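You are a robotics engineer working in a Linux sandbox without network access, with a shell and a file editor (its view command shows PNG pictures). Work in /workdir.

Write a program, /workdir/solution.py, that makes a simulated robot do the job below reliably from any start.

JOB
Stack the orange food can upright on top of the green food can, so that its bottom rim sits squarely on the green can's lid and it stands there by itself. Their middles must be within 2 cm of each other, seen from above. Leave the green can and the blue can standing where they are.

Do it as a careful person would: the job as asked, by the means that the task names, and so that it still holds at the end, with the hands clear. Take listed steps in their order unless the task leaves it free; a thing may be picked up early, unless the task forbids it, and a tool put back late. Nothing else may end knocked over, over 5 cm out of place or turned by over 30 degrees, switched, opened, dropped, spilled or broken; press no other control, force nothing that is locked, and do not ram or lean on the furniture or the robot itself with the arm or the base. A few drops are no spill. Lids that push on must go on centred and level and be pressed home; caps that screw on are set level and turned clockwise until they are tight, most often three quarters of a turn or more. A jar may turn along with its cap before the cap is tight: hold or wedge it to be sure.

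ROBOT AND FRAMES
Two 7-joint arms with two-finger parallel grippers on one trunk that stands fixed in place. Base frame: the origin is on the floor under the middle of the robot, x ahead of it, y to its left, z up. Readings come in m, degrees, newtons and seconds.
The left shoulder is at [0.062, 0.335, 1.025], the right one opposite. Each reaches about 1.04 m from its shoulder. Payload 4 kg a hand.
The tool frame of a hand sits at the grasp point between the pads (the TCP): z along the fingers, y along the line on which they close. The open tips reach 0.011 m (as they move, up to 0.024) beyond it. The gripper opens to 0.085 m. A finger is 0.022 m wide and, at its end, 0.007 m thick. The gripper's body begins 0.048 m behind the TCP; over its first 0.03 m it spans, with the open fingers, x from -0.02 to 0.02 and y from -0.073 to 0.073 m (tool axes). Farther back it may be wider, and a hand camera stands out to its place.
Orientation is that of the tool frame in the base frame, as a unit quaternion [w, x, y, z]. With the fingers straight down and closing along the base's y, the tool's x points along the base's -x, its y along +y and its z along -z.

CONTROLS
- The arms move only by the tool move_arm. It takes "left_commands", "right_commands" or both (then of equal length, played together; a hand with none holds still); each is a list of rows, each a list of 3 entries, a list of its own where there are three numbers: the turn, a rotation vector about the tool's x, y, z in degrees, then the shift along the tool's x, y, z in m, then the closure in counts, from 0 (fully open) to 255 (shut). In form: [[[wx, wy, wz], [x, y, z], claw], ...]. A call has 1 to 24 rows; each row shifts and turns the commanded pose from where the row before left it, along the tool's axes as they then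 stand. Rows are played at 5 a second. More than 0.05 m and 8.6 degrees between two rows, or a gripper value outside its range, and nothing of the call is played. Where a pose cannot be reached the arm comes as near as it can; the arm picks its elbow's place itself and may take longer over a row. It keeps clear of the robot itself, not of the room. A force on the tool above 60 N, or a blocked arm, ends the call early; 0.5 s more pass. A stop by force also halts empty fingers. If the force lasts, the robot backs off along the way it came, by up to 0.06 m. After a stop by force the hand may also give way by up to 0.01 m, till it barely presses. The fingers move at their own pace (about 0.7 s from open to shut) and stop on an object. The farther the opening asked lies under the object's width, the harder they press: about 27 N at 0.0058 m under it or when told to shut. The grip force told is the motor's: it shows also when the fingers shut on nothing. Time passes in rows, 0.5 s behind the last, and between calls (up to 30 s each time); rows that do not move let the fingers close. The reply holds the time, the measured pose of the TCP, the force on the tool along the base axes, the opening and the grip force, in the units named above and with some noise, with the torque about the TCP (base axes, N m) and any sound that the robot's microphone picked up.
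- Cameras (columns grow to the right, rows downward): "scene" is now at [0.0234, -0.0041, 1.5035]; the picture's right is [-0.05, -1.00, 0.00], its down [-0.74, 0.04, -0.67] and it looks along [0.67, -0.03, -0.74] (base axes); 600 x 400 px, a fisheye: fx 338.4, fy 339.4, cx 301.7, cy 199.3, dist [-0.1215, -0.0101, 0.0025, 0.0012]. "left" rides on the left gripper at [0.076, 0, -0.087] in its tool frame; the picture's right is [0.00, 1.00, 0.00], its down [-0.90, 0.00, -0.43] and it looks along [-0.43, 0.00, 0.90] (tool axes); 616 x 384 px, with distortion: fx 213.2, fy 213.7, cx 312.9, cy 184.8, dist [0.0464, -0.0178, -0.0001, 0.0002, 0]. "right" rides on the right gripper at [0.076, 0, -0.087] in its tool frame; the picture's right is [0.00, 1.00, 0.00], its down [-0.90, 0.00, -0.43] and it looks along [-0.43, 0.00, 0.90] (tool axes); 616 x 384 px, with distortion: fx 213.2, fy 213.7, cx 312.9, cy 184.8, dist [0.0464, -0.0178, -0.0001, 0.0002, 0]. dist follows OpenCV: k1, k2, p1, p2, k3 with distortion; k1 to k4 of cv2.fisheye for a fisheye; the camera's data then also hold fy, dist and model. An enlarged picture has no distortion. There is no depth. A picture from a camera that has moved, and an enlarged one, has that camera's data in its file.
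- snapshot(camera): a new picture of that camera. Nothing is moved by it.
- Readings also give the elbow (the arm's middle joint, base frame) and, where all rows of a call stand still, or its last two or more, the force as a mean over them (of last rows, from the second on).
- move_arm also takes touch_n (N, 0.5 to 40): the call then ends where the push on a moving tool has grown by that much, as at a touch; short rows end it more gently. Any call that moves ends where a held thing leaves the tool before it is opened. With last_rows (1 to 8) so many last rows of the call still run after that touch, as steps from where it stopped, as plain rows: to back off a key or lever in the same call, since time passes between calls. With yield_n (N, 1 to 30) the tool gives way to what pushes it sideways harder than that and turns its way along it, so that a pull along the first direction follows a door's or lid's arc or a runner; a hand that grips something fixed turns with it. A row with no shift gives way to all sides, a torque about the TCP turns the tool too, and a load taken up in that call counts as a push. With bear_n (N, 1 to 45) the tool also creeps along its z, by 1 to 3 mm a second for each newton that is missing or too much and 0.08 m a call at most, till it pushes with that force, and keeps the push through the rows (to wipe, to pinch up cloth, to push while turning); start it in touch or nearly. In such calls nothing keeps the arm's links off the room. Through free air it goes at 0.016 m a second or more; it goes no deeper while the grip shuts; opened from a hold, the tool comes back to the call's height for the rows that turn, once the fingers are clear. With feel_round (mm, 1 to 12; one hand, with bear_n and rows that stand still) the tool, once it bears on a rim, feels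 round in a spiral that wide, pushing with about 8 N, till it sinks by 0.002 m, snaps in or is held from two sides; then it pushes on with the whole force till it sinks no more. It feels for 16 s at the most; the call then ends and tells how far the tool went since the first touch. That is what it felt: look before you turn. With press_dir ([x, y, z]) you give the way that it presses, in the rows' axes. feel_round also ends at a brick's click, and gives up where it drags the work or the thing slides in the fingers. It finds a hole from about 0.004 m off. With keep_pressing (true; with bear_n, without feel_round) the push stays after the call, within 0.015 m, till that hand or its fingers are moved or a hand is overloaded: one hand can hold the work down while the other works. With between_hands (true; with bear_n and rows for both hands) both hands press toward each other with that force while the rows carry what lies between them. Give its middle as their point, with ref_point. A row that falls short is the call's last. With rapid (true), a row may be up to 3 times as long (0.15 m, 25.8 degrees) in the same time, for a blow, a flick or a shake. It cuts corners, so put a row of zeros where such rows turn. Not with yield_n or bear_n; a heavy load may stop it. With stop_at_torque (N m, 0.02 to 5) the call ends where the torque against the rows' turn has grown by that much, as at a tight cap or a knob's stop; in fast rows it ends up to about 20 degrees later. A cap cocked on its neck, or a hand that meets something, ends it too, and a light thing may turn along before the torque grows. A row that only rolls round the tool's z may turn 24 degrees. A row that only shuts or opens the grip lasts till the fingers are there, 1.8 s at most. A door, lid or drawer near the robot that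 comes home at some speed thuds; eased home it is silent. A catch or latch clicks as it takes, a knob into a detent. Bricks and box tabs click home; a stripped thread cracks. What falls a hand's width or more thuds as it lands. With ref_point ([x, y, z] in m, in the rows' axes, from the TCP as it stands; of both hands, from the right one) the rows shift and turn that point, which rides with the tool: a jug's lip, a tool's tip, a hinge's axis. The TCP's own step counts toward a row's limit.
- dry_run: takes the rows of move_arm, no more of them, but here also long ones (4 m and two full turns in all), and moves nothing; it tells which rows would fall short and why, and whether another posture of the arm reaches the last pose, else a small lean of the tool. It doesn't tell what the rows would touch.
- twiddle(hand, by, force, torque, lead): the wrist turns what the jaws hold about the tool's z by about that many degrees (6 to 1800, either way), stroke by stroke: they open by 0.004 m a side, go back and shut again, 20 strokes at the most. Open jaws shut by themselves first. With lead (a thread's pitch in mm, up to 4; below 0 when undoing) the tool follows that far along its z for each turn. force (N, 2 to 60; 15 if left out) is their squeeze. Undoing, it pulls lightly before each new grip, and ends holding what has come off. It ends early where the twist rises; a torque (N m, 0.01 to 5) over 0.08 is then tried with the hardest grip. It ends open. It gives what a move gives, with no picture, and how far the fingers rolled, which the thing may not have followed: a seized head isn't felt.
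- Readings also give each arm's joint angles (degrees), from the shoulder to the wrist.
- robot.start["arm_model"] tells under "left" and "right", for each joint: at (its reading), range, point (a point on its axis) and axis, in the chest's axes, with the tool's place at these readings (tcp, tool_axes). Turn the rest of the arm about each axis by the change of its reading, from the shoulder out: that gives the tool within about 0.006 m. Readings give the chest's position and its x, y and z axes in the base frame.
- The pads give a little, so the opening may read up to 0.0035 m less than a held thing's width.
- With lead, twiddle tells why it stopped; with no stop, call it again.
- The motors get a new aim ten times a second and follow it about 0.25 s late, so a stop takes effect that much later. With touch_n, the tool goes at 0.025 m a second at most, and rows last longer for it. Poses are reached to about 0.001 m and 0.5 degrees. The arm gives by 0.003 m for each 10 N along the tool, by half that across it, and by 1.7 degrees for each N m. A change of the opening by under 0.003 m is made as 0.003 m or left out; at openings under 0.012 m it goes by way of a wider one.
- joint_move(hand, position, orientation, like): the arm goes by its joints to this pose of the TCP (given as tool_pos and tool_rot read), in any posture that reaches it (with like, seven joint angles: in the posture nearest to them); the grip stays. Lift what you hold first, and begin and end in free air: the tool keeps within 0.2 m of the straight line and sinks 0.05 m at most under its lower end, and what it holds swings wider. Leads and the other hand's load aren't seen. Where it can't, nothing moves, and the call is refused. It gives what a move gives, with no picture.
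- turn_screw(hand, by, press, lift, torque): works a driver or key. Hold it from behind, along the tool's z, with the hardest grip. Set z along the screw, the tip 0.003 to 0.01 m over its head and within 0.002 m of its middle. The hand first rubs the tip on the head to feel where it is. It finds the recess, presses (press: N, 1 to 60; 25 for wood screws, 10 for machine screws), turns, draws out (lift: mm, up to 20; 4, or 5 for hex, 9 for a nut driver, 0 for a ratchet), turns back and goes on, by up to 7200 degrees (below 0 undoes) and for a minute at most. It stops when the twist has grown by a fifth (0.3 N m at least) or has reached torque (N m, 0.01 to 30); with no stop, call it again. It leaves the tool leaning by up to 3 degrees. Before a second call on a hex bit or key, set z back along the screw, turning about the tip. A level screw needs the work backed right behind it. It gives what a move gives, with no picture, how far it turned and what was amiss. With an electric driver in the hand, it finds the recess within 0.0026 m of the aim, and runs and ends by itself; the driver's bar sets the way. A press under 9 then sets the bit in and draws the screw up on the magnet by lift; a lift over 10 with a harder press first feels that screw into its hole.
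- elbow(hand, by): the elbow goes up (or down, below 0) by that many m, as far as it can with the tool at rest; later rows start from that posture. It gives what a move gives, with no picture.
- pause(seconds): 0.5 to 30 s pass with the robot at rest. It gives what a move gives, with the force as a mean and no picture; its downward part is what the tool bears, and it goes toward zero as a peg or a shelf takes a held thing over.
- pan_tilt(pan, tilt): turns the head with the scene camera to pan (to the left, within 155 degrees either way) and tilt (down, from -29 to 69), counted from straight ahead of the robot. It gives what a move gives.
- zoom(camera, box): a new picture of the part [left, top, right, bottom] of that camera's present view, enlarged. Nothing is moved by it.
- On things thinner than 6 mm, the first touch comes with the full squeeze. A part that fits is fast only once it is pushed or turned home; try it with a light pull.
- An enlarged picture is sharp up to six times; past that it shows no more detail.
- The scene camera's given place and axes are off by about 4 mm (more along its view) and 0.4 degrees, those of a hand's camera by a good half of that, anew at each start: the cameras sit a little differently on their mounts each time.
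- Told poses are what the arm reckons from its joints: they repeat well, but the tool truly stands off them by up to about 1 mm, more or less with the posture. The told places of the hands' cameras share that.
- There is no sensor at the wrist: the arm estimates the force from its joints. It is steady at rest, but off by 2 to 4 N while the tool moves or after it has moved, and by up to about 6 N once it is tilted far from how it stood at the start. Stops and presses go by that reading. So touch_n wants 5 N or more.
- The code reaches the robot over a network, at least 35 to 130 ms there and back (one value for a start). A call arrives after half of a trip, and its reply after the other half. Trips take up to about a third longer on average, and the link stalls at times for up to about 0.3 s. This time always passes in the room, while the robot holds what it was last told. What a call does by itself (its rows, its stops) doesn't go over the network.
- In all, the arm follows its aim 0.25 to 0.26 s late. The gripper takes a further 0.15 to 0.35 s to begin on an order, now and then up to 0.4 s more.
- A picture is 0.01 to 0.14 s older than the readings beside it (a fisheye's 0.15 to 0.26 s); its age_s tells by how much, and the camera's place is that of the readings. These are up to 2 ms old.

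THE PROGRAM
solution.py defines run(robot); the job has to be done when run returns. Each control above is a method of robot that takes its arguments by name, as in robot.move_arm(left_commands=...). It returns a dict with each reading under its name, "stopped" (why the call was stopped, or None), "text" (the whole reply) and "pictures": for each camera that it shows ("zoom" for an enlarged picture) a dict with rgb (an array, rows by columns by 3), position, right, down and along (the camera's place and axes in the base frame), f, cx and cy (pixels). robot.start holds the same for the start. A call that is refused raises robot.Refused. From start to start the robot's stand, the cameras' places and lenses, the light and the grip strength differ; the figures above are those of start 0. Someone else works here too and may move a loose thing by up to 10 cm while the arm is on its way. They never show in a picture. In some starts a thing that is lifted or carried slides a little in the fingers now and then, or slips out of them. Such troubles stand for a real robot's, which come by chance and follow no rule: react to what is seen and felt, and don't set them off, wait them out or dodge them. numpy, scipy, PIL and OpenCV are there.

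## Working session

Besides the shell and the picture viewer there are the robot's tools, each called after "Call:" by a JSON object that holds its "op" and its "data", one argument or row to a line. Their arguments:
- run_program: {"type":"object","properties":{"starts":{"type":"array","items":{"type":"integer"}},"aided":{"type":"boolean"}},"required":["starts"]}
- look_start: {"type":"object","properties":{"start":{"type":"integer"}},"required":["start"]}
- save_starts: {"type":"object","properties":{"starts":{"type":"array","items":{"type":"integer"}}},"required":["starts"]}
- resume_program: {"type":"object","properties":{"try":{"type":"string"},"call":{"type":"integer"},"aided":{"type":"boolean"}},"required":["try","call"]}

Start 0 reads:
time: 0.0
left_tool_pos: [0.3506, 0.1363, 1.2321]
left_tool_rot: [0.0, 0.0, 1.0, 0.0]
left_wrist_force: [0.0, 0.0, 0.0]
left_torque: [0.0, 0.0, 0.0]
left_gripper_width: 0.0851
left_finger_force: 0.1
left_joint angles: [24.2, 7.4, -11.4, 64.4, 1.5, 108.4, 144.9]
left_elbow: [0.11, 0.3129, 1.4419]
right_tool_pos: [0.3432, -0.154, 1.2324]
right_tool_rot: [0.0, 0.0, 1.0, 0.0]
right_wrist_force: [0.0, 0.0, 0.0]
right_torque: [0.0, 0.0, 0.0]
right_gripper_width: 0.0851
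right_finger_force: 0.0
right_joint angles: [28.8, 4.8, -3.3, 67.1, 0.3, 108.0, 148.0]
right_elbow: [0.0931, -0.318, 1.4439]
chest position: [0.0002, -0.0001, 1.0249]
chest axes: [[1.0, 0.0, 0.0], [0.0, 1.0, 0.0], [0.0, 0.0, 1.0]]
head pan, tilt: [-2.9, 48.2]
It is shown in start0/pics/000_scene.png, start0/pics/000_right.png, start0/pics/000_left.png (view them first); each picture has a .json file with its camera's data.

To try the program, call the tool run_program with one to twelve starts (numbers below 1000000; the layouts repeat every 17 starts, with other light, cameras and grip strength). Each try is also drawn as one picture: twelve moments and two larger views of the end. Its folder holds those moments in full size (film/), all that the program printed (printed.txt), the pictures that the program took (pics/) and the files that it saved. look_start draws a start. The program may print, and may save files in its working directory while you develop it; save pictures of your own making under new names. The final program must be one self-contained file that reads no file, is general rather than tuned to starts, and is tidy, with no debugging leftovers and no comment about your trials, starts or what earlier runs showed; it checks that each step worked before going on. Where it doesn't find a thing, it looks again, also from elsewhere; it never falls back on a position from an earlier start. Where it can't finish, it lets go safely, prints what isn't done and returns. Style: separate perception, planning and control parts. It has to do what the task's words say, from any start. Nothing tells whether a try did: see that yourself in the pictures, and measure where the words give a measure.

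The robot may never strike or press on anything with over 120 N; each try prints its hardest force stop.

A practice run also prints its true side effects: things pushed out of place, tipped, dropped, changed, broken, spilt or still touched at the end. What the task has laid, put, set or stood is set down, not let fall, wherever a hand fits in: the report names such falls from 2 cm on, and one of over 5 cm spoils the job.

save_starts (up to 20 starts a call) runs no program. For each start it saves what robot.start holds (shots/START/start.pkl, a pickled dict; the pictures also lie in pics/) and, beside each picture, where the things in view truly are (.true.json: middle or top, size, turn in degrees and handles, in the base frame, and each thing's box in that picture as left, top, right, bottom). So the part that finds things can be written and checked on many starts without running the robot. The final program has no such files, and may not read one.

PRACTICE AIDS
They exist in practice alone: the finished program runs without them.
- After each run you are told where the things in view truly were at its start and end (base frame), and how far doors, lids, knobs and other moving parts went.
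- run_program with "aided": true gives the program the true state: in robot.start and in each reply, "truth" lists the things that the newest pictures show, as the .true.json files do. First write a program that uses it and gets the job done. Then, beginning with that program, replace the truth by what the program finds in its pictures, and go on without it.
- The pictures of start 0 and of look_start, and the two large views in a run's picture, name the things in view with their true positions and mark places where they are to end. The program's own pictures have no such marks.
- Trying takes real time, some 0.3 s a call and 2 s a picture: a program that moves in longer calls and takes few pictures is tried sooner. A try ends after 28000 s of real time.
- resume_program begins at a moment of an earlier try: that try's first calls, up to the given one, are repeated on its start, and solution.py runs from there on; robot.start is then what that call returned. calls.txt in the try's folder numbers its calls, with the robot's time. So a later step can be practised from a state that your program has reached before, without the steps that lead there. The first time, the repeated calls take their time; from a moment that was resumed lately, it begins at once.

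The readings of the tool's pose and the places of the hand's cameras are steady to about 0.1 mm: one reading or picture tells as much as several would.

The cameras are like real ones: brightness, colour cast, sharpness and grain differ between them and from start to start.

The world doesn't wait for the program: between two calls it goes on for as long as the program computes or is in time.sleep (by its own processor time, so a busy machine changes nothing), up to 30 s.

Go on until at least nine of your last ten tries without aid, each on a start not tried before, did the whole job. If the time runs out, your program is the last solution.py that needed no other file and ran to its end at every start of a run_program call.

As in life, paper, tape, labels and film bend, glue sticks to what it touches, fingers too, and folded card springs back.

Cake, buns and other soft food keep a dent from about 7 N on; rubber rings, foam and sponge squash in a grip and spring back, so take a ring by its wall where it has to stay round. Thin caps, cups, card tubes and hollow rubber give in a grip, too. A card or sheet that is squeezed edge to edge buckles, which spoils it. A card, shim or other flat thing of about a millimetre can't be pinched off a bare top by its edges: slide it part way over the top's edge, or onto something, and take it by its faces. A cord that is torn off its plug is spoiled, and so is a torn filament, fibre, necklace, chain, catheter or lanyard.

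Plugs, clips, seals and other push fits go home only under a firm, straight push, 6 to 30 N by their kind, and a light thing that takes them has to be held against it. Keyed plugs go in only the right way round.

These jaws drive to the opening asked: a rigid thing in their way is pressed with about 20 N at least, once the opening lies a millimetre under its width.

```bash
cd /workdir; ls -laR . | head -50; cat start0/pics/*.json
```

```text
.:
total 16
drwxr-xr-x  4 agent agent 4096 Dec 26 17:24 .
drwxr-xr-x 22 root  root  4096 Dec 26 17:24 ..
drwxr-xr-x  2 agent agent 4096 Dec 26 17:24 pics
drwxr-xr-x  3 agent agent 4096 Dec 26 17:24 start0

./pics:
total 8
drwxr-xr-x 2 agent agent 4096 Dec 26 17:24 .
drwxr-xr-x 4 agent agent 4096 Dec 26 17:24 ..

./start0:
total 12
drwxr-xr-x 3 agent agent 4096 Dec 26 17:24 .
drwxr-xr-x 4 agent agent 4096 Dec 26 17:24 ..
drwxr-xr-x 2 agent agent 4096 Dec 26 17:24 pics

./start0/pics:
total 928
drwxr-xr-x 2 agent agent   4096 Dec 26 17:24 .
drwxr-xr-x 3 agent agent   4096 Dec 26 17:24 ..
-rw-r--r-- 1 agent agent    275 Jan  1  1970 000_left.json
-rw-r--r-- 1 agent agent 313027 Jan  1  1970 000_left.png
-rw-r--r-- 1 agent agent    275 Jan  1  1970 000_right.json
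-rw-r--r-- 1 agent agent 276289 Jan  1  1970 000_right.png
-rw-r--r-- 1 agent agent    271 Jan  1  1970 000_scene.json
-rw-r--r-- 1 agent agent 331938 Jan  1  1970 000_scene.png
{"position": [0.275, 0.1362, 1.3182], "right": [0.0009, 1.0, -0.0013], "down": [0.9031, -0.0003, 0.4295], "along": [0.4295, -0.0016, -0.9031], "f": 213.2, "cx": 312.9, "cy": 184.8, "fy": 213.7, "dist": [0.0464, -0.0178, -0.0001, 0.0002, 0], "model": "radial", "age_s": 0.035}{"position": [0.2671, -0.1534, 1.32], "right": [0.0009, 1.0, -0.0005], "down": [0.9027, -0.0005, 0.4303], "along": [0.4303, -0.0009, -0.9027], "f": 213.2, "cx": 312.9, "cy": 184.8, "fy": 213.7, "dist": [0.0464, -0.0178, -0.0001, 0.0002, 0], "model": "radial", "age_s": 0.021}{"position": [0.0234, -0.0041, 1.5035], "right": [-0.051, -0.9987, 0.0], "down": [-0.744, 0.038, -0.6671], "along": [0.6662, -0.034, -0.745], "f": 338.4, "cx": 301.7, "cy": 199.3, "fy": 339.4, "dist": [-0.1215, -0.0101, 0.0025, 0.0012], "model": "fisheye", "age_s": 0.18}
```

View /workdir/start0/pics/000_scene.png

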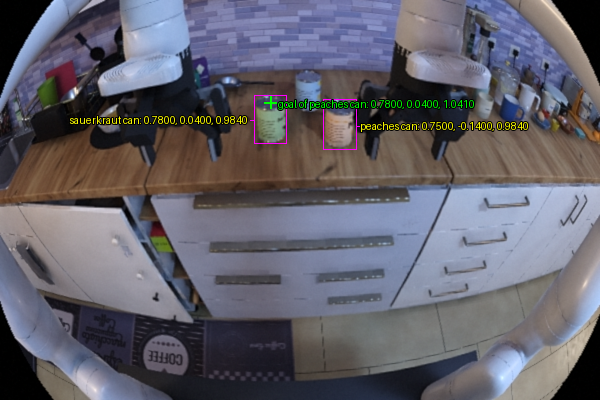

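View /workdir/start0/pics/000_right.png

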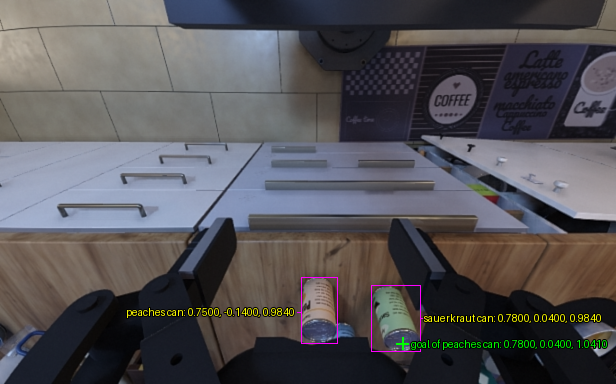

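View /workdir/start0/pics/000_left.png

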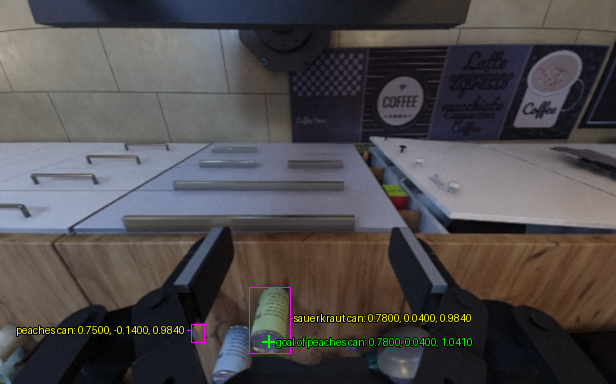

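Call:
{"op": "save_starts", "data": {
  "starts": [0,1,2,3,4,5,6,7,8,9,10,11,12,13,14,15,16]
}}

```text
shots/0: start.pkl, pics/000_scene.true.json, pics/000_right.true.json, pics/000_left.true.json
shots/1: start.pkl, pics/000_scene.true.json, pics/000_right.true.json, pics/000_left.true.json
shots/2: start.pkl, pics/000_scene.true.json, pics/000_right.true.json, pics/000_left.true.json
shots/3: start.pkl, pics/000_scene.true.json, pics/000_right.true.json, pics/000_left.true.json
shots/4: start.pkl, pics/000_scene.true.json, pics/000_right.true.json, pics/000_left.true.json
shots/5: start.pkl, pics/000_scene.true.json, pics/000_right.true.json, pics/000_left.true.json
shots/6: start.pkl, pics/000_scene.true.json, pics/000_right.true.json, pics/000_left.true.json
shots/7: start.pkl, pics/000_scene.true.json, pics/000_right.true.json, pics/000_left.true.json
shots/8: start.pkl, pics/000_scene.true.json, pics/000_right.true.json, pics/000_left.true.json
shots/9: start.pkl, pics/000_scene.true.json, pics/000_right.true.json, pics/000_left.true.json
shots/10: start.pkl, pics/000_scene.true.json, pics/000_right.true.json, pics/000_left.true.json
shots/11: start.pkl, pics/000_scene.true.json, pics/000_right.true.json, pics/000_left.true.json
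shots/12: start.pkl, pics/000_scene.true.json, pics/000_right.true.json, pics/000_left.true.json
shots/13: start.pkl, pics/000_scene.true.json, pics/000_right.true.json, pics/000_left.true.json
shots/14: start.pkl, pics/000_scene.true.json, pics/000_right.true.json, pics/000_left.true.json
shots/15: start.pkl, pics/000_scene.true.json, pics/000_right.true.json, pics/000_left.true.json
shots/16: start.pkl, pics/000_scene.true.json, pics/000_right.true.json, pics/000_left.true.json
```

```bash
cd /workdir; cat shots/0/pics/000_scene.true.json; echo; python3 -c "
import pickle,json,numpy as np
d=pickle.load(open('shots/0/start.pkl','rb'))
for k,v in d.items():
    if k=='pictures':
        for c,p in v.items(): print(c,{a:(b.shape if a=='rgb' else b) for a,b in p.items()})
    else: print(k,':',v)
for s in range(17):
    print(s)
    t=json.load(open(f'shots/{s}/pics/000_scene.true.json'))
    print(t)
"; nproc; python3 -V; python3 -c "import cv2,scipy;print(cv2.__version__,scipy.__version__)"
```

```text
{"time_s": 0.0, "things": [{"name": "peaches can", "centre": [0.75, -0.14, 0.984], "size": [0.074, 0.074, 0.108], "yaw": 0.0, "tilt": 0, "foot_top_z": [0.93, 1.038], "box": [323, 99, 356, 149]}, {"name": "sauerkraut can", "centre": [0.78, 0.04, 0.984], "size": [0.074, 0.074, 0.108], "yaw": 0.0, "tilt": 0, "foot_top_z": [0.93, 1.038], "box": [254, 95, 286, 143]}]}
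stopped : None
text : time: 0.0
left_tool_pos: [0.3506, 0.1363, 1.2321]
left_tool_rot: [0.0, 0.0, 1.0, 0.0]
left_wrist_force: [0.0, 0.0, 0.0]
left_torque: [0.0, 0.0, 0.0]
left_gripper_width: 0.0851
left_finger_force: 0.1
left_joint angles: [24.2, 7.4, -11.4, 64.4, 1.5, 108.4, 144.9]
left_elbow: [0.11, 0.3129, 1.4419]
right_tool_pos: [0.3432, -0.154, 1.2324]
right_tool_rot: [0.0, 0.0, 1.0, 0.0]
right_wrist_force: [0.0, 0.0, 0.0]
right_torque: [0.0, 0.0, 0.0]
right_gripper_width: 0.0851
right_finger_force: 0.0
right_joint angles: [28.8, 4.8, -3.3, 67.1, 0.3, 108.0, 148.0]
right_elbow: [0.0931, -0.318, 1.4439]
chest position: [0.0002, -0.0001, 1.0249]
chest axes: [[1.0, 0.0, 0.0], [0.0, 1.0, 0.0], [0.0, 0.0, 1.0]]
head pan, tilt: [-2.9, 48.2]
time : 0.0
left_tool_pos : [0.3506, 0.1363, 1.2321]
left_tool_rot : [0.0, 0.0, 1.0, 0.0]
left_wrist_force : [0.0, 0.0, 0.0]
left_torque : [0.0, 0.0, 0.0]
left_gripper_width : 0.0851
left_finger_force : 0.1
left_joint angles : [24.2, 7.4, -11.4, 64.4, 1.5, 108.4, 144.9]
left_elbow : [0.11, 0.3129, 1.4419]
right_tool_pos : [0.3432, -0.154, 1.2324]
right_tool_rot : [0.0, 0.0, 1.0, 0.0]
right_wrist_force : [0.0, 0.0, 0.0]
right_torque : [0.0, 0.0, 0.0]
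right_gripper_width : 0.0851
right_finger_force : 0.0
right_joint angles : [28.8, 4.8, -3.3, 67.1, 0.3, 108.0, 148.0]
right_elbow : [0.0931, -0.318, 1.4439]
chest position : [0.0002, -0.0001, 1.0249]
chest axes : [[1.0, 0.0, 0.0], [0.0, 1.0, 0.0], [0.0, 0.0, 1.0]]
head pan, tilt : [-2.9, 48.2]
scene {'position': array([ 0.0234, -0.0041,  1.5035]), 'right': array([-0.051 , -0.9987,  0.    ]), 'down': array([-0.744 ,  0.038 , -0.6671]), 'along': array([ 0.6662, -0.034 , -0.745 ]), 'f': 338.4, 'cx': 301.7, 'cy': 199.3, 'fy': 339.4, 'dist': array([-0.1215, -0.0101,  0.0025,  0.0012]), 'model': 'fisheye', 'age_s': 0.18, 'rgb': (400, 600, 3)}
right {'position': array([ 0.2671, -0.1534,  1.32  ]), 'right': array([ 9.e-04,  1.e+00, -5.e-04]), 'down': array([ 9.027e-01, -5.000e-04,  4.303e-01]), 'along': array([ 4.303e-01, -9.000e-04, -9.027e-01]), 'f': 213.2, 'cx': 312.9, 'cy': 184.8, 'fy': 213.7, 'dist': array([ 0.0464, -0.0178, -0.0001,  0.0002,  0.    ]), 'model': 'radial', 'age_s': 0.021, 'rgb': (384, 616, 3)}
left {'position': array([0.275 , 0.1362, 1.3182]), 'right': array([ 9.0e-04,  1.0e+00, -1.3e-03]), 'down': array([ 9.031e-01, -3.000e-04,  4.295e-01]), 'along': array([ 0.4295, -0.0016, -0.9031]), 'f': 213.2, 'cx': 312.9, 'cy': 184.8, 'fy': 213.7, 'dist': array([ 0.0464, -0.0178, -0.0001,  0.0002,  0.    ]), 'model': 'radial', 'age_s': 0.035, 'rgb': (384, 616, 3)}
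arm_model : {'left': {'at': [24.24, 7.37, -11.43, 64.38, 1.52, 108.36, 144.92], 'range': [[-175.0, 175.0], [-126.0, 126.0], [-175.0, 175.0], [2.0, 145.0], [-175.0, 175.0], [-117.0, 117.0], [-175.0, 175.0]], 'point': [[0.06, 0.33, -0.1284], [0.0622, 0.3349, 0.0], [0.0894, 0.3296, 0.2086], [0.1104, 0.3134, 0.4174], [0.2685, 0.1945, 0.4834], [0.3506, 0.1365, 0.5168], [0.3506, 0.1363, 0.3493]], 'axis': [[0.0, 0.0, -1.0], [0.4105, 0.9119, 0.0], [0.117, -0.0527, 0.9917], [0.5816, 0.8131, -0.0254], [0.7765, -0.5455, 0.3155], [0.5749, 0.8182, -0.0002], [0.0002, -0.0004, -1.0]], 'slides': [False, False, False, False, False, False, False], 'tcp': [0.3506, 0.1363, 0.2073], 'tool_axes': [[-1.0, 0.0003, -0.0002], [0.0003, 1.0, -0.0004], [0.0002, -0.0004, -1.0]]}, 'right': {'at': [28.77, 4.79, -3.29, 67.12, 0.29, 108.04, 148.02], 'range': [[-175.0, 175.0], [-126.0, 126.0], [-175.0, 175.0], [2.0, 145.0], [-175.0, 175.0], [-117.0, 117.0], [-175.0, 175.0]], 'point': [[0.06, -0.33, -0.1284], [0.0626, -0.3347, 0.0], [0.0811, -0.3318, 0.2096], [0.0931, -0.318, 0.4193], [0.2578, -0.2077, 0.4841], [0.3431, -0.1543, 0.517], [0.3432, -0.154, 0.3495]], 'axis': [[0.0, 0.0, 1.0], [-0.4813, 0.8766, 0.0], [-0.0733, -0.0402, -0.9965], [-0.5306, 0.8476, 0.0048], [-0.8065, -0.5031, -0.3106], [-0.5293, 0.8484, -0.0001], [-0.0008, -0.0005, 1.0]], 'slides': [False, False, False, False, False, False, False], 'tcp': [0.3433, -0.154, 0.2075], 'tool_axes': [[-1.0, 0.0004, -0.0008], [0.0004, 1.0, 0.0005], [0.0008, 0.0005, -1.0]]}}
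0
{'time_s': 0.0, 'things': [{'name': 'peaches can', 'centre': [0.75, -0.14, 0.984], 'size': [0.074, 0.074, 0.108], 'yaw': 0.0, 'tilt': 0, 'foot_top_z': [0.93, 1.038], 'box': [323, 99, 356, 149]}, {'name': 'sauerkraut can', 'centre': [0.78, 0.04, 0.984], 'size': [0.074, 0.074, 0.108], 'yaw': 0.0, 'tilt': 0, 'foot_top_z': [0.93, 1.038], 'box': [254, 95, 286, 143]}]}
1
{'time_s': 0.0, 'things': [{'name': 'peaches can', 'centre': [0.75, -0.09, 0.984], 'size': [0.074, 0.074, 0.108], 'yaw': 0.0, 'tilt': 0, 'foot_top_z': [0.93, 1.038], 'box': [311, 168, 341, 217]}, {'name': 'sauerkraut can', 'centre': [0.78, 0.09, 0.984], 'size': [0.074, 0.074, 0.108], 'yaw': 0.0, 'tilt': 0, 'foot_top_z': [0.93, 1.038], 'box': [242, 163, 273, 211]}]}
2
{'time_s': 0.0, 'things': [{'name': 'peaches can', 'centre': [0.7, -0.09, 0.984], 'size': [0.074, 0.074, 0.108], 'yaw': 0.0, 'tilt': 0, 'foot_top_z': [0.93, 1.038], 'box': [306, 132, 338, 184]}, {'name': 'sauerkraut can', 'centre': [0.73, 0.09, 0.984], 'size': [0.074, 0.074, 0.108], 'yaw': 0.0, 'tilt': 0, 'foot_top_z': [0.93, 1.038], 'box': [234, 128, 268, 180]}]}
3
{'time_s': 0.0, 'things': [{'name': 'peaches can', 'centre': [0.75, -0.14, 0.984], 'size': [0.074, 0.074, 0.108], 'yaw': 0.0, 'tilt': 0, 'foot_top_z': [0.93, 1.038], 'box': [400, 304, 437, 353]}, {'name': 'sauerkraut can', 'centre': [0.78, 0.04, 0.984], 'size': [0.074, 0.074, 0.108], 'yaw': 0.0, 'tilt': 0, 'foot_top_z': [0.93, 1.038], 'box': [340, 296, 371, 343]}]}
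4
{'time_s': 0.0, 'things': [{'name': 'peaches can', 'centre': [0.75, -0.09, 0.984], 'size': [0.074, 0.074, 0.108], 'yaw': 0.0, 'tilt': 0, 'foot_top_z': [0.93, 1.038], 'box': [288, 229, 317, 279]}, {'name': 'sauerkraut can', 'centre': [0.78, 0.09, 0.984], 'size': [0.074, 0.074, 0.108], 'yaw': 0.0, 'tilt': 0, 'foot_top_z': [0.93, 1.038], 'box': [220, 227, 251, 275]}]}
5
{'time_s': 0.0, 'things': [{'name': 'peaches can', 'centre': [0.7, -0.09, 0.984], 'size': [0.074, 0.074, 0.108], 'yaw': 0.0, 'tilt': 0, 'foot_top_z': [0.93, 1.038], 'box': [329, 90, 363, 140]}, {'name': 'sauerkraut can', 'centre': [0.73, 0.09, 0.984], 'size': [0.074, 0.074, 0.108], 'yaw': 0.0, 'tilt': 0, 'foot_top_z': [0.93, 1.038], 'box': [258, 82, 290, 131]}]}
6
{'time_s': 0.0, 'things': [{'name': 'peaches can', 'centre': [0.75, -0.14, 0.984], 'size': [0.074, 0.074, 0.108], 'yaw': 0.0, 'tilt': 0, 'foot_top_z': [0.93, 1.038], 'box': [199, 192, 231, 241]}, {'name': 'sauerkraut can', 'centre': [0.78, 0.04, 0.984], 'size': [0.074, 0.074, 0.108], 'yaw': 0.0, 'tilt': 0, 'foot_top_z': [0.93, 1.038], 'box': [136, 202, 170, 252]}]}
7
{'time_s': 0.0, 'things': [{'name': 'peaches can', 'centre': [0.75, -0.09, 0.984], 'size': [0.074, 0.074, 0.108], 'yaw': 0.0, 'tilt': 0, 'foot_top_z': [0.93, 1.038], 'box': [352, 53, 390, 102]}, {'name': 'sauerkraut can', 'centre': [0.78, 0.09, 0.984], 'size': [0.074, 0.074, 0.108], 'yaw': 0.0, 'tilt': 0, 'foot_top_z': [0.93, 1.038], 'box': [289, 43, 319, 87]}]}
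8
{'time_s': 0.0, 'things': [{'name': 'peaches can', 'centre': [0.7, -0.09, 0.984], 'size': [0.074, 0.074, 0.108], 'yaw': 0.0, 'tilt': 0, 'foot_top_z': [0.93, 1.038], 'box': [315, 316, 347, 364]}, {'name': 'sauerkraut can', 'centre': [0.73, 0.09, 0.984], 'size': [0.074, 0.074, 0.108], 'yaw': 0.0, 'tilt': 0, 'foot_top_z': [0.93, 1.038], 'box': [244, 310, 276, 358]}]}
9
{'time_s': 0.0, 'things': [{'name': 'peaches can', 'centre': [0.75, -0.14, 0.984], 'size': [0.074, 0.074, 0.108], 'yaw': 0.0, 'tilt': 0, 'foot_top_z': [0.93, 1.038], 'box': [256, 312, 285, 357]}, {'name': 'sauerkraut can', 'centre': [0.78, 0.04, 0.984], 'size': [0.074, 0.074, 0.108], 'yaw': 0.0, 'tilt': 0, 'foot_top_z': [0.93, 1.038], 'box': [189, 309, 223, 357]}]}
10
{'time_s': 0.0, 'things': [{'name': 'peaches can', 'centre': [0.75, -0.09, 0.984], 'size': [0.074, 0.074, 0.108], 'yaw': 0.0, 'tilt': 0, 'foot_top_z': [0.93, 1.038], 'box': [346, 133, 380, 182]}, {'name': 'sauerkraut can', 'centre': [0.78, 0.09, 0.984], 'size': [0.074, 0.074, 0.108], 'yaw': 0.0, 'tilt': 0, 'foot_top_z': [0.93, 1.038], 'box': [281, 122, 309, 171]}]}
11
{'time_s': 0.0, 'things': [{'name': 'peaches can', 'centre': [0.7, -0.09, 0.984], 'size': [0.074, 0.074, 0.108], 'yaw': 0.0, 'tilt': 0, 'foot_top_z': [0.93, 1.038], 'box': [433, 94, 478, 149]}, {'name': 'sauerkraut can', 'centre': [0.73, 0.09, 0.984], 'size': [0.074, 0.074, 0.108], 'yaw': 0.0, 'tilt': 0, 'foot_top_z': [0.93, 1.038], 'box': [373, 66, 414, 117]}]}
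12
{'time_s': 0.0, 'things': [{'name': 'peaches can', 'centre': [0.75, -0.09, 0.984], 'size': [0.074, 0.074, 0.108], 'yaw': 0.0, 'tilt': 0, 'foot_top_z': [0.93, 1.038], 'box': [432, 233, 469, 284]}, {'name': 'sauerkraut can', 'centre': [0.78, 0.09, 0.984], 'size': [0.074, 0.074, 0.108], 'yaw': 0.0, 'tilt': 0, 'foot_top_z': [0.93, 1.038], 'box': [376, 215, 407, 262]}]}
13
{'time_s': 0.0, 'things': [{'name': 'peaches can', 'centre': [0.7, -0.09, 0.984], 'size': [0.074, 0.074, 0.108], 'yaw': 0.0, 'tilt': 0, 'foot_top_z': [0.93, 1.038], 'box': [178, 211, 215, 263]}, {'name': 'sauerkraut can', 'centre': [0.73, 0.09, 0.984], 'size': [0.074, 0.074, 0.108], 'yaw': 0.0, 'tilt': 0, 'foot_top_z': [0.93, 1.038], 'box': [116, 222, 153, 274]}]}
14
{'time_s': 0.0, 'things': [{'name': 'peaches can', 'centre': [0.75, -0.09, 0.984], 'size': [0.074, 0.074, 0.108], 'yaw': 0.0, 'tilt': 0, 'foot_top_z': [0.93, 1.038], 'box': [444, 180, 479, 230]}, {'name': 'sauerkraut can', 'centre': [0.78, 0.09, 0.984], 'size': [0.074, 0.074, 0.108], 'yaw': 0.0, 'tilt': 0, 'foot_top_z': [0.93, 1.038], 'box': [386, 155, 420, 204]}]}
15
{'time_s': 0.0, 'things': [{'name': 'peaches can', 'centre': [0.7, -0.09, 0.984], 'size': [0.074, 0.074, 0.108], 'yaw': 0.0, 'tilt': 0, 'foot_top_z': [0.93, 1.038], 'box': [311, 46, 346, 96]}, {'name': 'sauerkraut can', 'centre': [0.73, 0.09, 0.984], 'size': [0.074, 0.074, 0.108], 'yaw': 0.0, 'tilt': 0, 'foot_top_z': [0.93, 1.038], 'box': [238, 41, 275, 90]}]}
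16
{'time_s': 0.0, 'things': [{'name': 'peaches can', 'centre': [0.7, -0.09, 0.984], 'size': [0.074, 0.074, 0.108], 'yaw': 0.0, 'tilt': 0, 'foot_top_z': [0.93, 1.038], 'box': [270, 113, 302, 163]}, {'name': 'sauerkraut can', 'centre': [0.73, 0.09, 0.984], 'size': [0.074, 0.074, 0.108], 'yaw': 0.0, 'tilt': 0, 'foot_top_z': [0.93, 1.038], 'box': [198, 114, 235, 165]}]}
2
Python 3.13.15
4.12.0 1.16.1
```

```bash
cd /workdir; python3 -c "
import pickle,numpy as np
from PIL import Image
ims=[pickle.load(open(f'shots/{s}/start.pkl','rb'))['pictures']['scene']['rgb'] for s in range(17)]
print([i.shape for i in ims])
W=max(i.shape[1] for i in ims);H=max(i.shape[0] for i in ims)
for k in range(2):
    M=np.zeros((H*3,W*3,3),np.uint8)
    for j,i in enumerate(ims[k*9:k*9+9]):
        M[(j//3)*H:(j//3)*H+i.shape[0],(j%3)*W:(j%3)*W+i.shape[1]]=i
    Image.fromarray(M).save(f'/tmp/m{k}.png')
"
```

```text
[(400, 600, 3), (400, 600, 3), (400, 600, 3), (400, 600, 3), (400, 600, 3), (400, 600, 3), (400, 600, 3), (400, 600, 3), (400, 600, 3), (400, 600, 3), (400, 600, 3), (400, 600, 3), (400, 600, 3), (400, 600, 3), (400, 600, 3), (400, 600, 3), (400, 600, 3)]
```

View /tmp/m0.png

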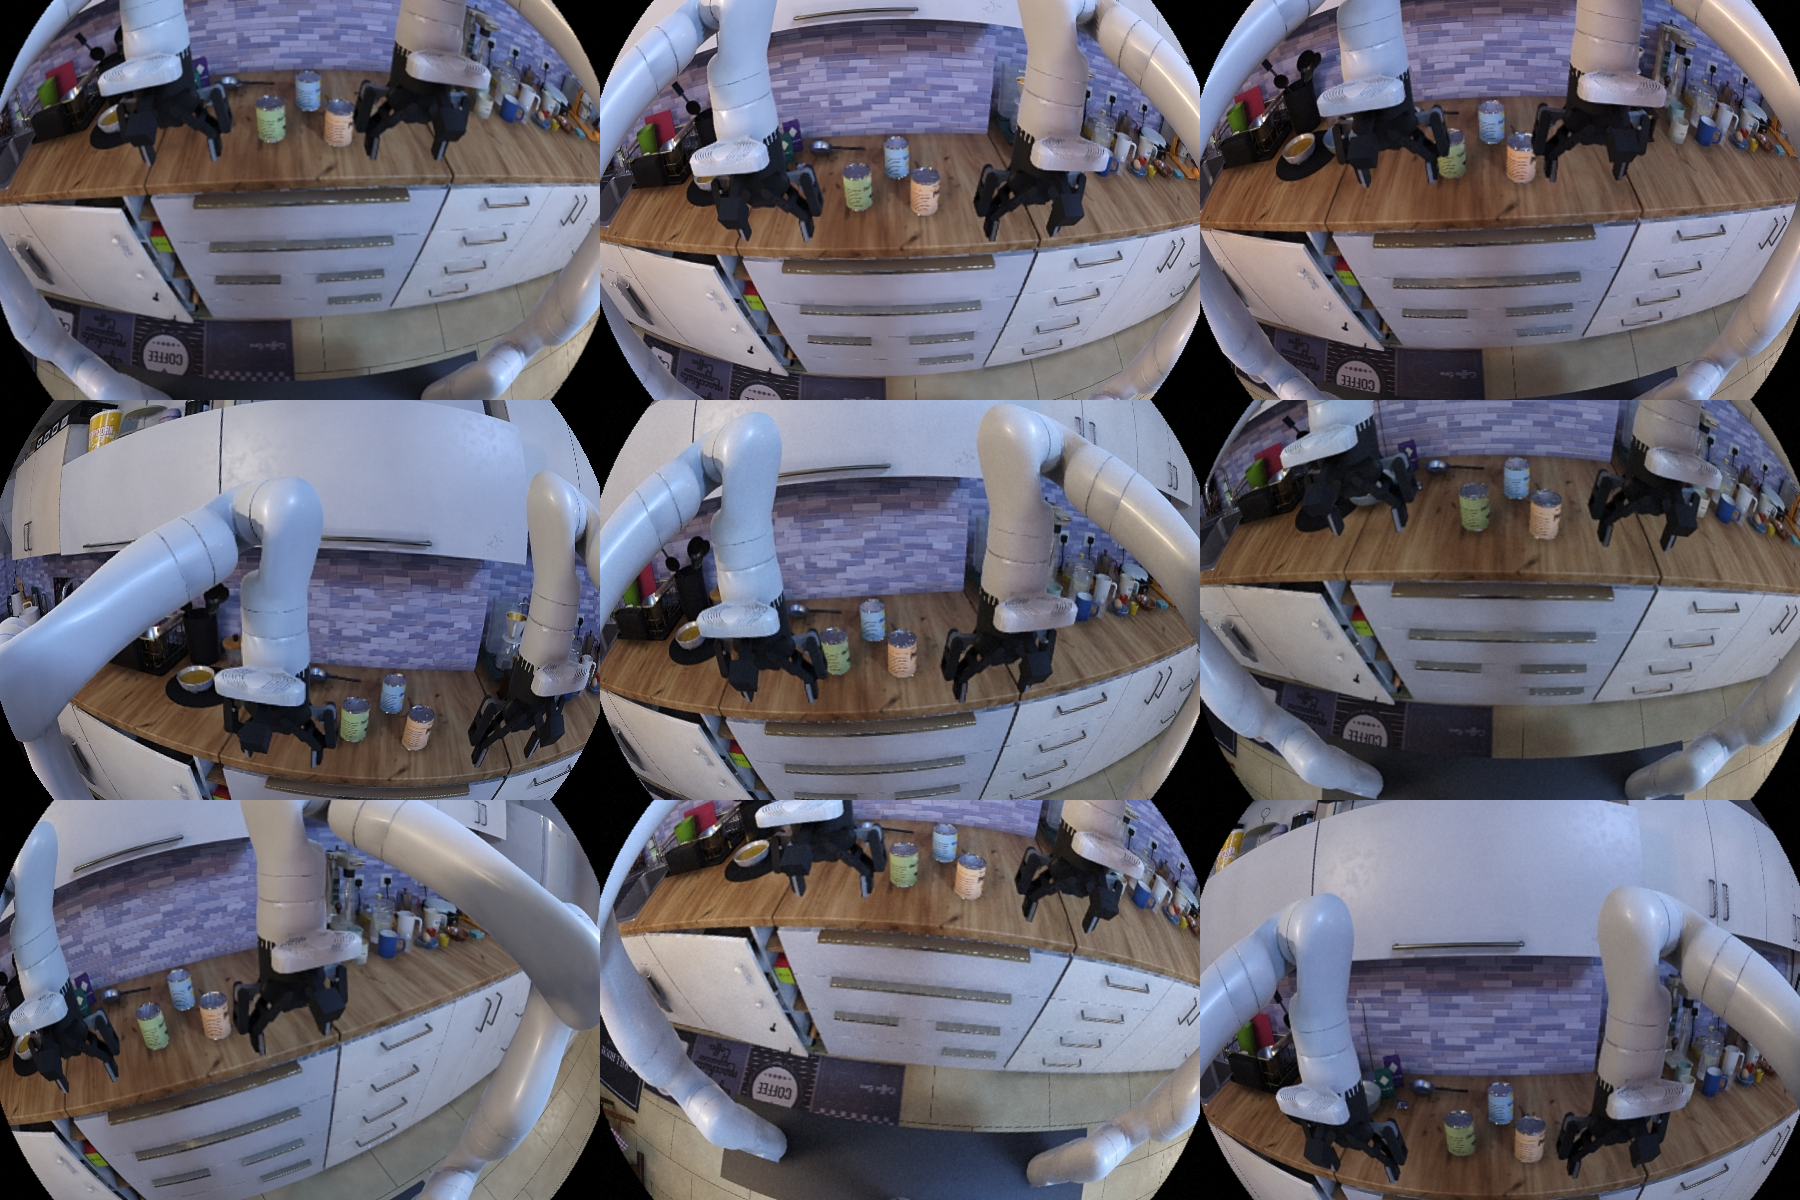

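View /tmp/m1.png

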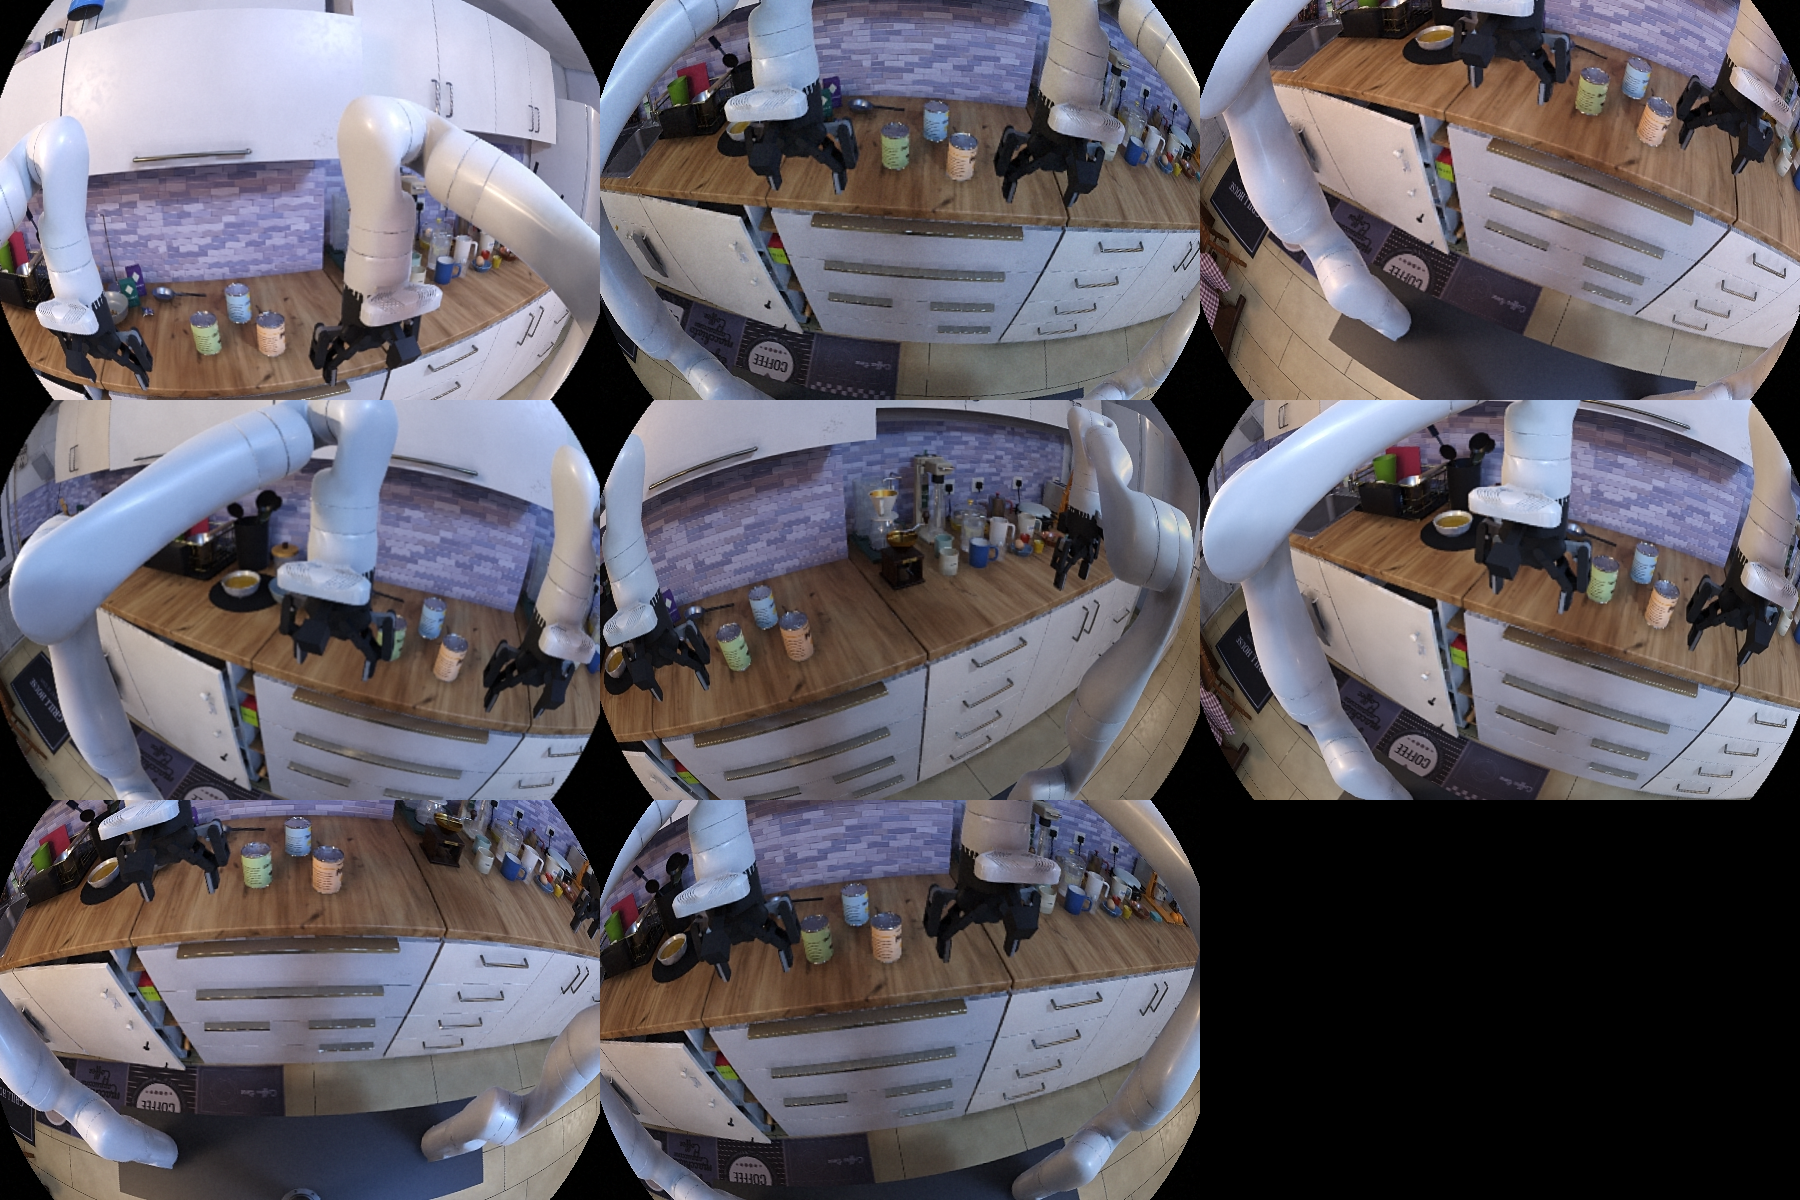

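```bash
cd /workdir; python3 -c "
import pickle,json,numpy as np
for s in range(17):
    d=pickle.load(open(f'shots/{s}/start.pkl','rb'))
    p=d['pictures']
    print(s,d['left_tool_pos'],d['left_tool_rot'],d['right_tool_pos'],d['right_tool_rot'],d['head pan, tilt'],d['chest position'],p['scene']['position'],p['scene']['f'],p['left']['f'],p['right']['f'],p['left']['rgb'].shape, d['right_joint angles'])
"
```

```text
0 [0.3506, 0.1363, 1.2321] [0.0, 0.0, 1.0, 0.0] [0.3432, -0.154, 1.2324] [0.0, 0.0, 1.0, 0.0] [-2.9, 48.2] [0.0002, -0.0001, 1.0249] [ 0.0234 -0.0041  1.5035] 338.4 213.2 213.2 (384, 616, 3) [28.8, 4.8, -3.3, 67.1, 0.3, 108.0, 148.0]
1 [0.3424, 0.1562, 1.2323] [0.001, -0.003, 1.0, 0.0] [0.3335, -0.1745, 1.232] [0.001, 0.0, 1.0, 0.0] [-1.6, 37.8] [-0.0003, -0.0002, 1.0248] [ 0.0313 -0.0024  1.5187] 338.4 213.2 213.2 (384, 616, 3) [30.5, 2.0, 1.2, 70.1, 0.0, 107.8, 150.7]
2 [0.3582, 0.1162, 1.2319] [0.0, -0.001, 1.0, 0.0] [0.3531, -0.1312, 1.2319] [0.0, 0.001, 1.0, -0.001] [-2.9, 44.7] [-0.0001, 0.0, 1.0248] [ 0.0263 -0.0042  1.5084] 338.4 213.2 213.2 (384, 616, 3) [30.7, 7.8, -4.1, 63.7, 0.6, 108.5, 145.3]
3 [0.3563, 0.123, 1.2316] [0.0, -0.001, 1.0, 0.0] [0.3255, -0.1881, 1.2661] [0.0, 0.0, 1.0, 0.0] [12.7, 17.2] [0.0001, -0.0, 1.0248] [0.0363 0.0207 1.5518] 338.4 213.2 213.2 (384, 616, 3) [27.7, 2.1, -0.2, 63.4, 0.0, 114.6, 152.2]
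4 [0.3561, 0.1212, 1.2314] [-0.001, 0.0, 1.0, 0.001] [0.3381, -0.1649, 1.2314] [-0.001, 0.0, 1.0, -0.001] [-6.7, 27.9] [0.0, 0.0, 1.0248] [ 0.0357 -0.0108  1.5342] 338.4 213.2 213.2 (384, 616, 3) [30.3, 3.4, -0.2, 68.8, 0.0, 107.9, 149.5]
5 [0.3305, 0.1801, 1.2581] [0.0, 0.0, 1.0, 0.0] [0.3367, -0.1676, 1.2328] [0.002, 0.0, 1.0, 0.0] [1.4, 51.8] [0.0001, 0.0001, 1.0246] [0.0201 0.0019 1.4985] 338.4 213.2 213.2 (384, 616, 3) [28.2, 2.9, -2.1, 69.0, 0.2, 107.8, 149.7]
6 [0.3558, 0.1214, 1.232] [0.0, 0.0, 1.0, 0.0] [0.331, -0.179, 1.232] [0.0, 0.0, 1.0, 0.0] [-26.1, 34.9] [0.0, 0.0, 1.0249] [ 0.0241 -0.0392  1.5231] 338.4 213.2 213.2 (384, 616, 3) [28.9, 1.5, 0.0, 70.7, 0.0, 107.8, 151.1]
7 [0.35, 0.1371, 1.2322] [0.0, 0.0, 1.0, 0.0] [0.3366, -0.1681, 1.232] [0.0, 0.0, 1.0, 0.0] [6.6, 56.9] [-0.0, -0.0001, 1.0246] [0.0144 0.0081 1.4921] 338.4 213.2 213.2 (384, 616, 3) [29.9, 2.9, -0.2, 69.2, 0.0, 107.9, 149.9]
8 [0.33, 0.1798, 1.2322] [0.0, 0.0, 1.0, 0.0] [0.344, -0.1515, 1.2321] [0.0, 0.0, 1.0, 0.0] [-1.2, 16.6] [0.0, 0.0001, 1.0248] [ 0.0386 -0.002   1.5528] 338.4 213.2 213.2 (384, 616, 3) [29.0, 5.1, -3.4, 66.8, 0.3, 108.1, 147.8]
9 [0.3417, 0.1583, 1.2313] [0.001, 0.001, 1.0, 0.0] [0.3228, -0.1933, 1.2321] [0.0, 0.0, 1.0, 0.0] [-14.8, 14.6] [0.0, 0.0, 1.0248] [ 0.0355 -0.0241  1.556 ] 338.4 213.2 213.2 (384, 616, 3) [29.5, -0.5, 2.2, 72.7, 0.0, 107.8, 152.7]
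10 [0.3396, 0.1617, 1.2317] [0.0, 0.0, 1.0, 0.0] [0.3443, -0.1513, 1.232] [0.0, 0.0, 1.0, 0.0] [5.5, 43.6] [0.0001, 0.0001, 1.0249] [0.0269 0.008  1.5099] 338.4 213.2 213.2 (384, 616, 3) [28.9, 5.1, -3.5, 66.8, 0.3, 108.1, 147.7]
11 [0.3393, 0.1618, 1.2318] [0.0, 0.001, 1.0, 0.0] [0.3553, -0.1243, 1.2321] [0.0, 0.0, 1.0, 0.0] [24.3, 56.0] [-0.0001, 0.0002, 1.0249] [0.0093 0.0295 1.4931] 338.4 213.2 213.2 (384, 616, 3) [31.4, 8.6, -4.2, 62.8, 0.7, 108.7, 144.6]
12 [0.3546, 0.1265, 1.2318] [0.0, -0.001, 1.0, 0.0] [0.3456, -0.1488, 1.2322] [0.001, 0.0, 1.0, -0.001] [23.9, 31.2] [-0.0001, 0.0, 1.0248] [0.0272 0.0368 1.5289] 338.4 213.2 213.2 (384, 616, 3) [29.1, 5.5, -3.7, 66.4, 0.5, 108.1, 147.4]
13 [0.3532, 0.1305, 1.2321] [0.0, 0.0, 1.0, 0.0] [0.3153, -0.5697, 1.232] [0.0, 0.0, 1.0, 0.0] [-27.3, 34.4] [-0.0002, 0.0002, 1.0247] [ 0.0234 -0.041   1.5238] 338.4 213.2 213.2 (384, 616, 3) [-28.0, 6.8, 19.0, 65.0, -2.3, 108.5, -133.9]
14 [0.3458, 0.1479, 1.2321] [0.0, 0.0, 1.0, 0.0] [0.3523, -0.132, 1.2328] [0.001, 0.0, 1.0, 0.0] [25.5, 40.4] [0.0, 0.0001, 1.0249] [0.0214 0.0369 1.5147] 338.4 213.2 213.2 (384, 616, 3) [30.6, 7.6, -4.1, 63.8, 0.6, 108.5, 145.5]
15 [0.3455, 0.1491, 1.2318] [0.0, 0.0, 1.0, 0.0] [0.3153, -0.5693, 1.2317] [0.0, 0.001, 1.0, 0.001] [-2.1, 58.7] [0.0003, -0.0, 1.0249] [ 0.0127 -0.0026  1.4898] 338.4 213.2 213.2 (384, 616, 3) [-28.1, 6.9, 18.8, 65.0, -2.4, 108.5, -134.0]
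16 [0.3549, 0.1271, 1.232] [0.0, -0.001, 1.0, 0.0] [0.3363, -0.1698, 1.2322] [0.001, 0.003, 1.0, 0.0] [-9.3, 47.9] [0.0002, 0.0, 1.0248] [ 0.0227 -0.0128  1.5038] 338.4 213.2 213.2 (384, 616, 3) [28.1, 2.8, -2.0, 69.3, 0.2, 107.9, 149.7]
```

```bash
mkdir -p /workdir/dev && cd /workdir/dev && cat > kin.py <<'EOF'
import pickle, numpy as np
from scipy.spatial.transform import Rotation as Rot
from scipy.optimize import least_squares
def load(s): return pickle.load(open(f'/workdir/shots/{s}/start.pkl','rb'))
class Arm:
    def __init__(s, st, side):
        m=st['arm_model'][side]; s.at=np.array(m['at']); s.rng=np.array(m['range'])
        s.c=np.array(st['chest position'])
        s.pt=np.array(m['point'])+s.c; s.ax=np.array(m['axis']); s.ax/=np.linalg.norm(s.ax,axis=1)[:,None]
        s.tcp=np.array(m['tcp'])+s.c; s.R=np.array(m['tool_axes']).T
    def fk(s,q):
        R=np.eye(3); t=np.zeros(3); pts=[]
        for i in range(7):
            pts.append(R@s.pt[i]+t)
            Ri=Rot.from_rotvec(s.ax[i]*np.radians(q[i]-s.at[i])).as_matrix()
            t=t+R@(s.pt[i]-Ri@s.pt[i]); R=R@Ri
        return R@s.tcp+t, R@s.R, np.array(pts)
    def ik(s,p,R,q0,w=1e-4):
        def f(q):
            a,b,_=s.fk(q)
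            return np.r_[a-p,0.3*Rot.from_matrix(b@R.T).as_rotvec(),w*np.radians(q-q0)]
        r=least_squares(f,np.clip(q0,s.rng[:,0]+1,s.rng[:,1]-1),bounds=(s.rng[:,0],s.rng[:,1]))
        return r.x,np.linalg.norm(r.fun[:6])
def toolR(yaw,pitch,up=True):
    y,p=np.radians([yaw,pitch])
    z=np.array([np.cos(y)*np.cos(p),np.sin(y)*np.cos(p),-np.sin(p)])
    x=np.array([np.cos(y)*np.sin(p),np.sin(y)*np.sin(p),np.cos(p)])
    if not up: x=-x
    return np.c_[x,np.cross(z,x),z]
if __name__=='__main__':
    np.set_printoptions(precision=3,suppress=True,linewidth=150)
    st=load(0); A=Arm(st,'right')
    q0=A.at.copy(); q0[6]-=180
    for pitch in (0,15,30,45,60,90):
        for name,p in (('look',(0.55,-0.2,1.15)),('pick',(0.75,-0.14,1.0)),('place',(0.78,0.09,1.13)),('far',(0.86,0.15,1.13))):
            yaw=np.degrees(np.arctan2(p[1]+0.335,p[0]-0.06))
            q,e=A.ik(np.array(p),toolR(yaw,pitch),q0)
            pts=A.fk(q)[2]
            print(pitch,name,round(yaw),q.round(0),round(e,4),pts[3],pts[5])
EOF
python3 kin.py
```

```text
0 look 15 [-44.  38. -85. 145. -19. -75.  46.] 0.0014 [ 0.235 -0.517  1.359] [ 0.253 -0.282  1.151]
0 pick 16 [ 23.  49.  12. 115.   0. -74.  -9.] 0.0 [ 0.356 -0.208  1.299] [ 0.452 -0.224  1.   ]
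0 place 31 [ 35.  43.   8.  88.   3. -41.  -7.] 0.0 [ 0.298 -0.172  1.334] [ 0.514 -0.068  1.13 ]
0 far 31 [ 35.  54.   9.  62.   4. -27. -11.] 0.0 [ 0.344 -0.138  1.269] [ 0.595 -0.011  1.13 ]
15 look 15 [ 17.  -3.   3. 136.   3. -28.  -2.] 0.0 [ 0.041 -0.342  1.445] [ 0.262 -0.28   1.23 ]
15 pick 16 [ 22.  39.  10. 112.   4. -46.  -9.] 0.0 [ 0.307 -0.237  1.353] [ 0.462 -0.222  1.08 ]
15 place 31 [ 33.  38.   5.  81.  11. -13. -13.] 0.0 [ 0.279 -0.195  1.358] [ 0.523 -0.062  1.21 ]
15 far 31 [ 30.  52.  -2.  53.  17.   1. -16.] 0.0 [ 0.348 -0.17   1.287] [ 0.604 -0.005  1.21 ]
30 look 15 [ 29.  -6.  13. 122.  14.   4. -12.] 0.0 [ 0.023 -0.357  1.443] [ 0.292 -0.271  1.305]
30 pick 16 [ 19.  33.   6. 103.  12. -16. -13.] 0.0 [ 0.277 -0.26   1.379] [ 0.492 -0.213  1.155]
30 place 31 [ 25.  39.  -9.  65.  16.  17. -11.] 0.0 [ 0.299 -0.223  1.355] [ 0.549 -0.047  1.285]
30 far 31 [29. 57. -6. 28.  7. 35. -2.] 0.0 [ 0.37  -0.162  1.255] [0.631 0.011 1.285]
45 look 15 [ 22.  -3.   7. 107.  -1.  31.   1.] 0.0 [ 0.046 -0.342  1.445] [ 0.339 -0.258  1.369]
45 pick 16 [ 10.  33.  -8.  88.  14.  15. -12.] 0.0 [ 0.286 -0.295  1.378] [ 0.539 -0.2    1.219]
45 place 31 [28. 46. -7. 38.  7. 51. -2.] 0.0 [ 0.331 -0.194  1.317] [ 0.592 -0.022  1.349]
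45 far 31 [  33.   66.  137.    2. -136.   66.   -1.] 0.0352 [ 0.393 -0.131  1.19 ] [0.638 0.016 1.32 ]
60 look 15 [17.  5.  2. 90. -1. 55.  2.] 0.0 [ 0.099 -0.324  1.444] [ 0.401 -0.241  1.418]
60 pick 16 [12. 38. -7. 68.  6. 44. -4.] 0.0 [ 0.316 -0.283  1.355] [ 0.601 -0.182  1.268]
60 place 31 [  33.   61.  137.    2. -136.   87.   -0.] 0.0271 [ 0.381 -0.144  1.224] [ 0.618 -0.006  1.378]
60 far 31 [  33.   65.  137.    2. -136.   74.   -1.] 0.0896 [ 0.39  -0.133  1.198] [0.633 0.013 1.333]
90 look 15 [ 13.  28.  -3.  50.   2. 102.  -0.] 0.0 [ 0.256 -0.29   1.395] [ 0.55 -0.2   1.46]
90 pick 16 [  18.   68.  137.    2. -136.  110.   -0.] 0.0248 [ 0.438 -0.226  1.18 ] [ 0.717 -0.149  1.302]
90 place 31 [  33.   61.  137.    2. -136.  101.   -1.] 0.1397 [ 0.382 -0.143  1.222] [ 0.619 -0.005  1.376]
90 far 31 [  33.   64.  137.    2. -136.   90.   -1.] 0.2014 [ 0.387 -0.134  1.204] [0.629 0.011 1.343]
```

```bash
cd /workdir; cat > solution.py <<'EOF'
import numpy as np, pickle
def run(robot):
    out=[]
    r=robot.pan_tilt(pan=0,tilt=33); print(r['text']); print(r['pictures'].keys())
    r=robot.snapshot(camera='scene'); print(r['text']); out.append(r)
    r=robot.zoom(camera='scene',box=[225,140,375,260]); print(r['text']); out.append(r)
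    print({k:(v if k!='rgb' else v.shape) for k,v in r['pictures']['zoom'].items()})
    r=robot.zoom(camera='scene',box=[150,100,450,300]); print(r['text']); out.append(r)
    print({k:(v if k!='rgb' else v.shape) for k,v in r['pictures']['zoom'].items()})
    r=robot.zoom(camera='right',box=[250,250,450,380]); print(r['text']); out.append(r)
    print({k:(v if k!='rgb' else v.shape) for k,v in r['pictures']['zoom'].items()})
    r=robot.move_arm(right_commands=[[[0,0,0],[0,0,-0.01],0]]); print(r['text']); print(r.keys(), r['pictures'].keys())
    r=robot.dry_run(right_commands=[[[0,-60,0],[0,0,0],0]]); print(r)
    print([a for a in dir(robot) if not a.startswith('_')])
    pickle.dump(out,open('out.pkl','wb'))
EOF
```

```text
(no output)
```

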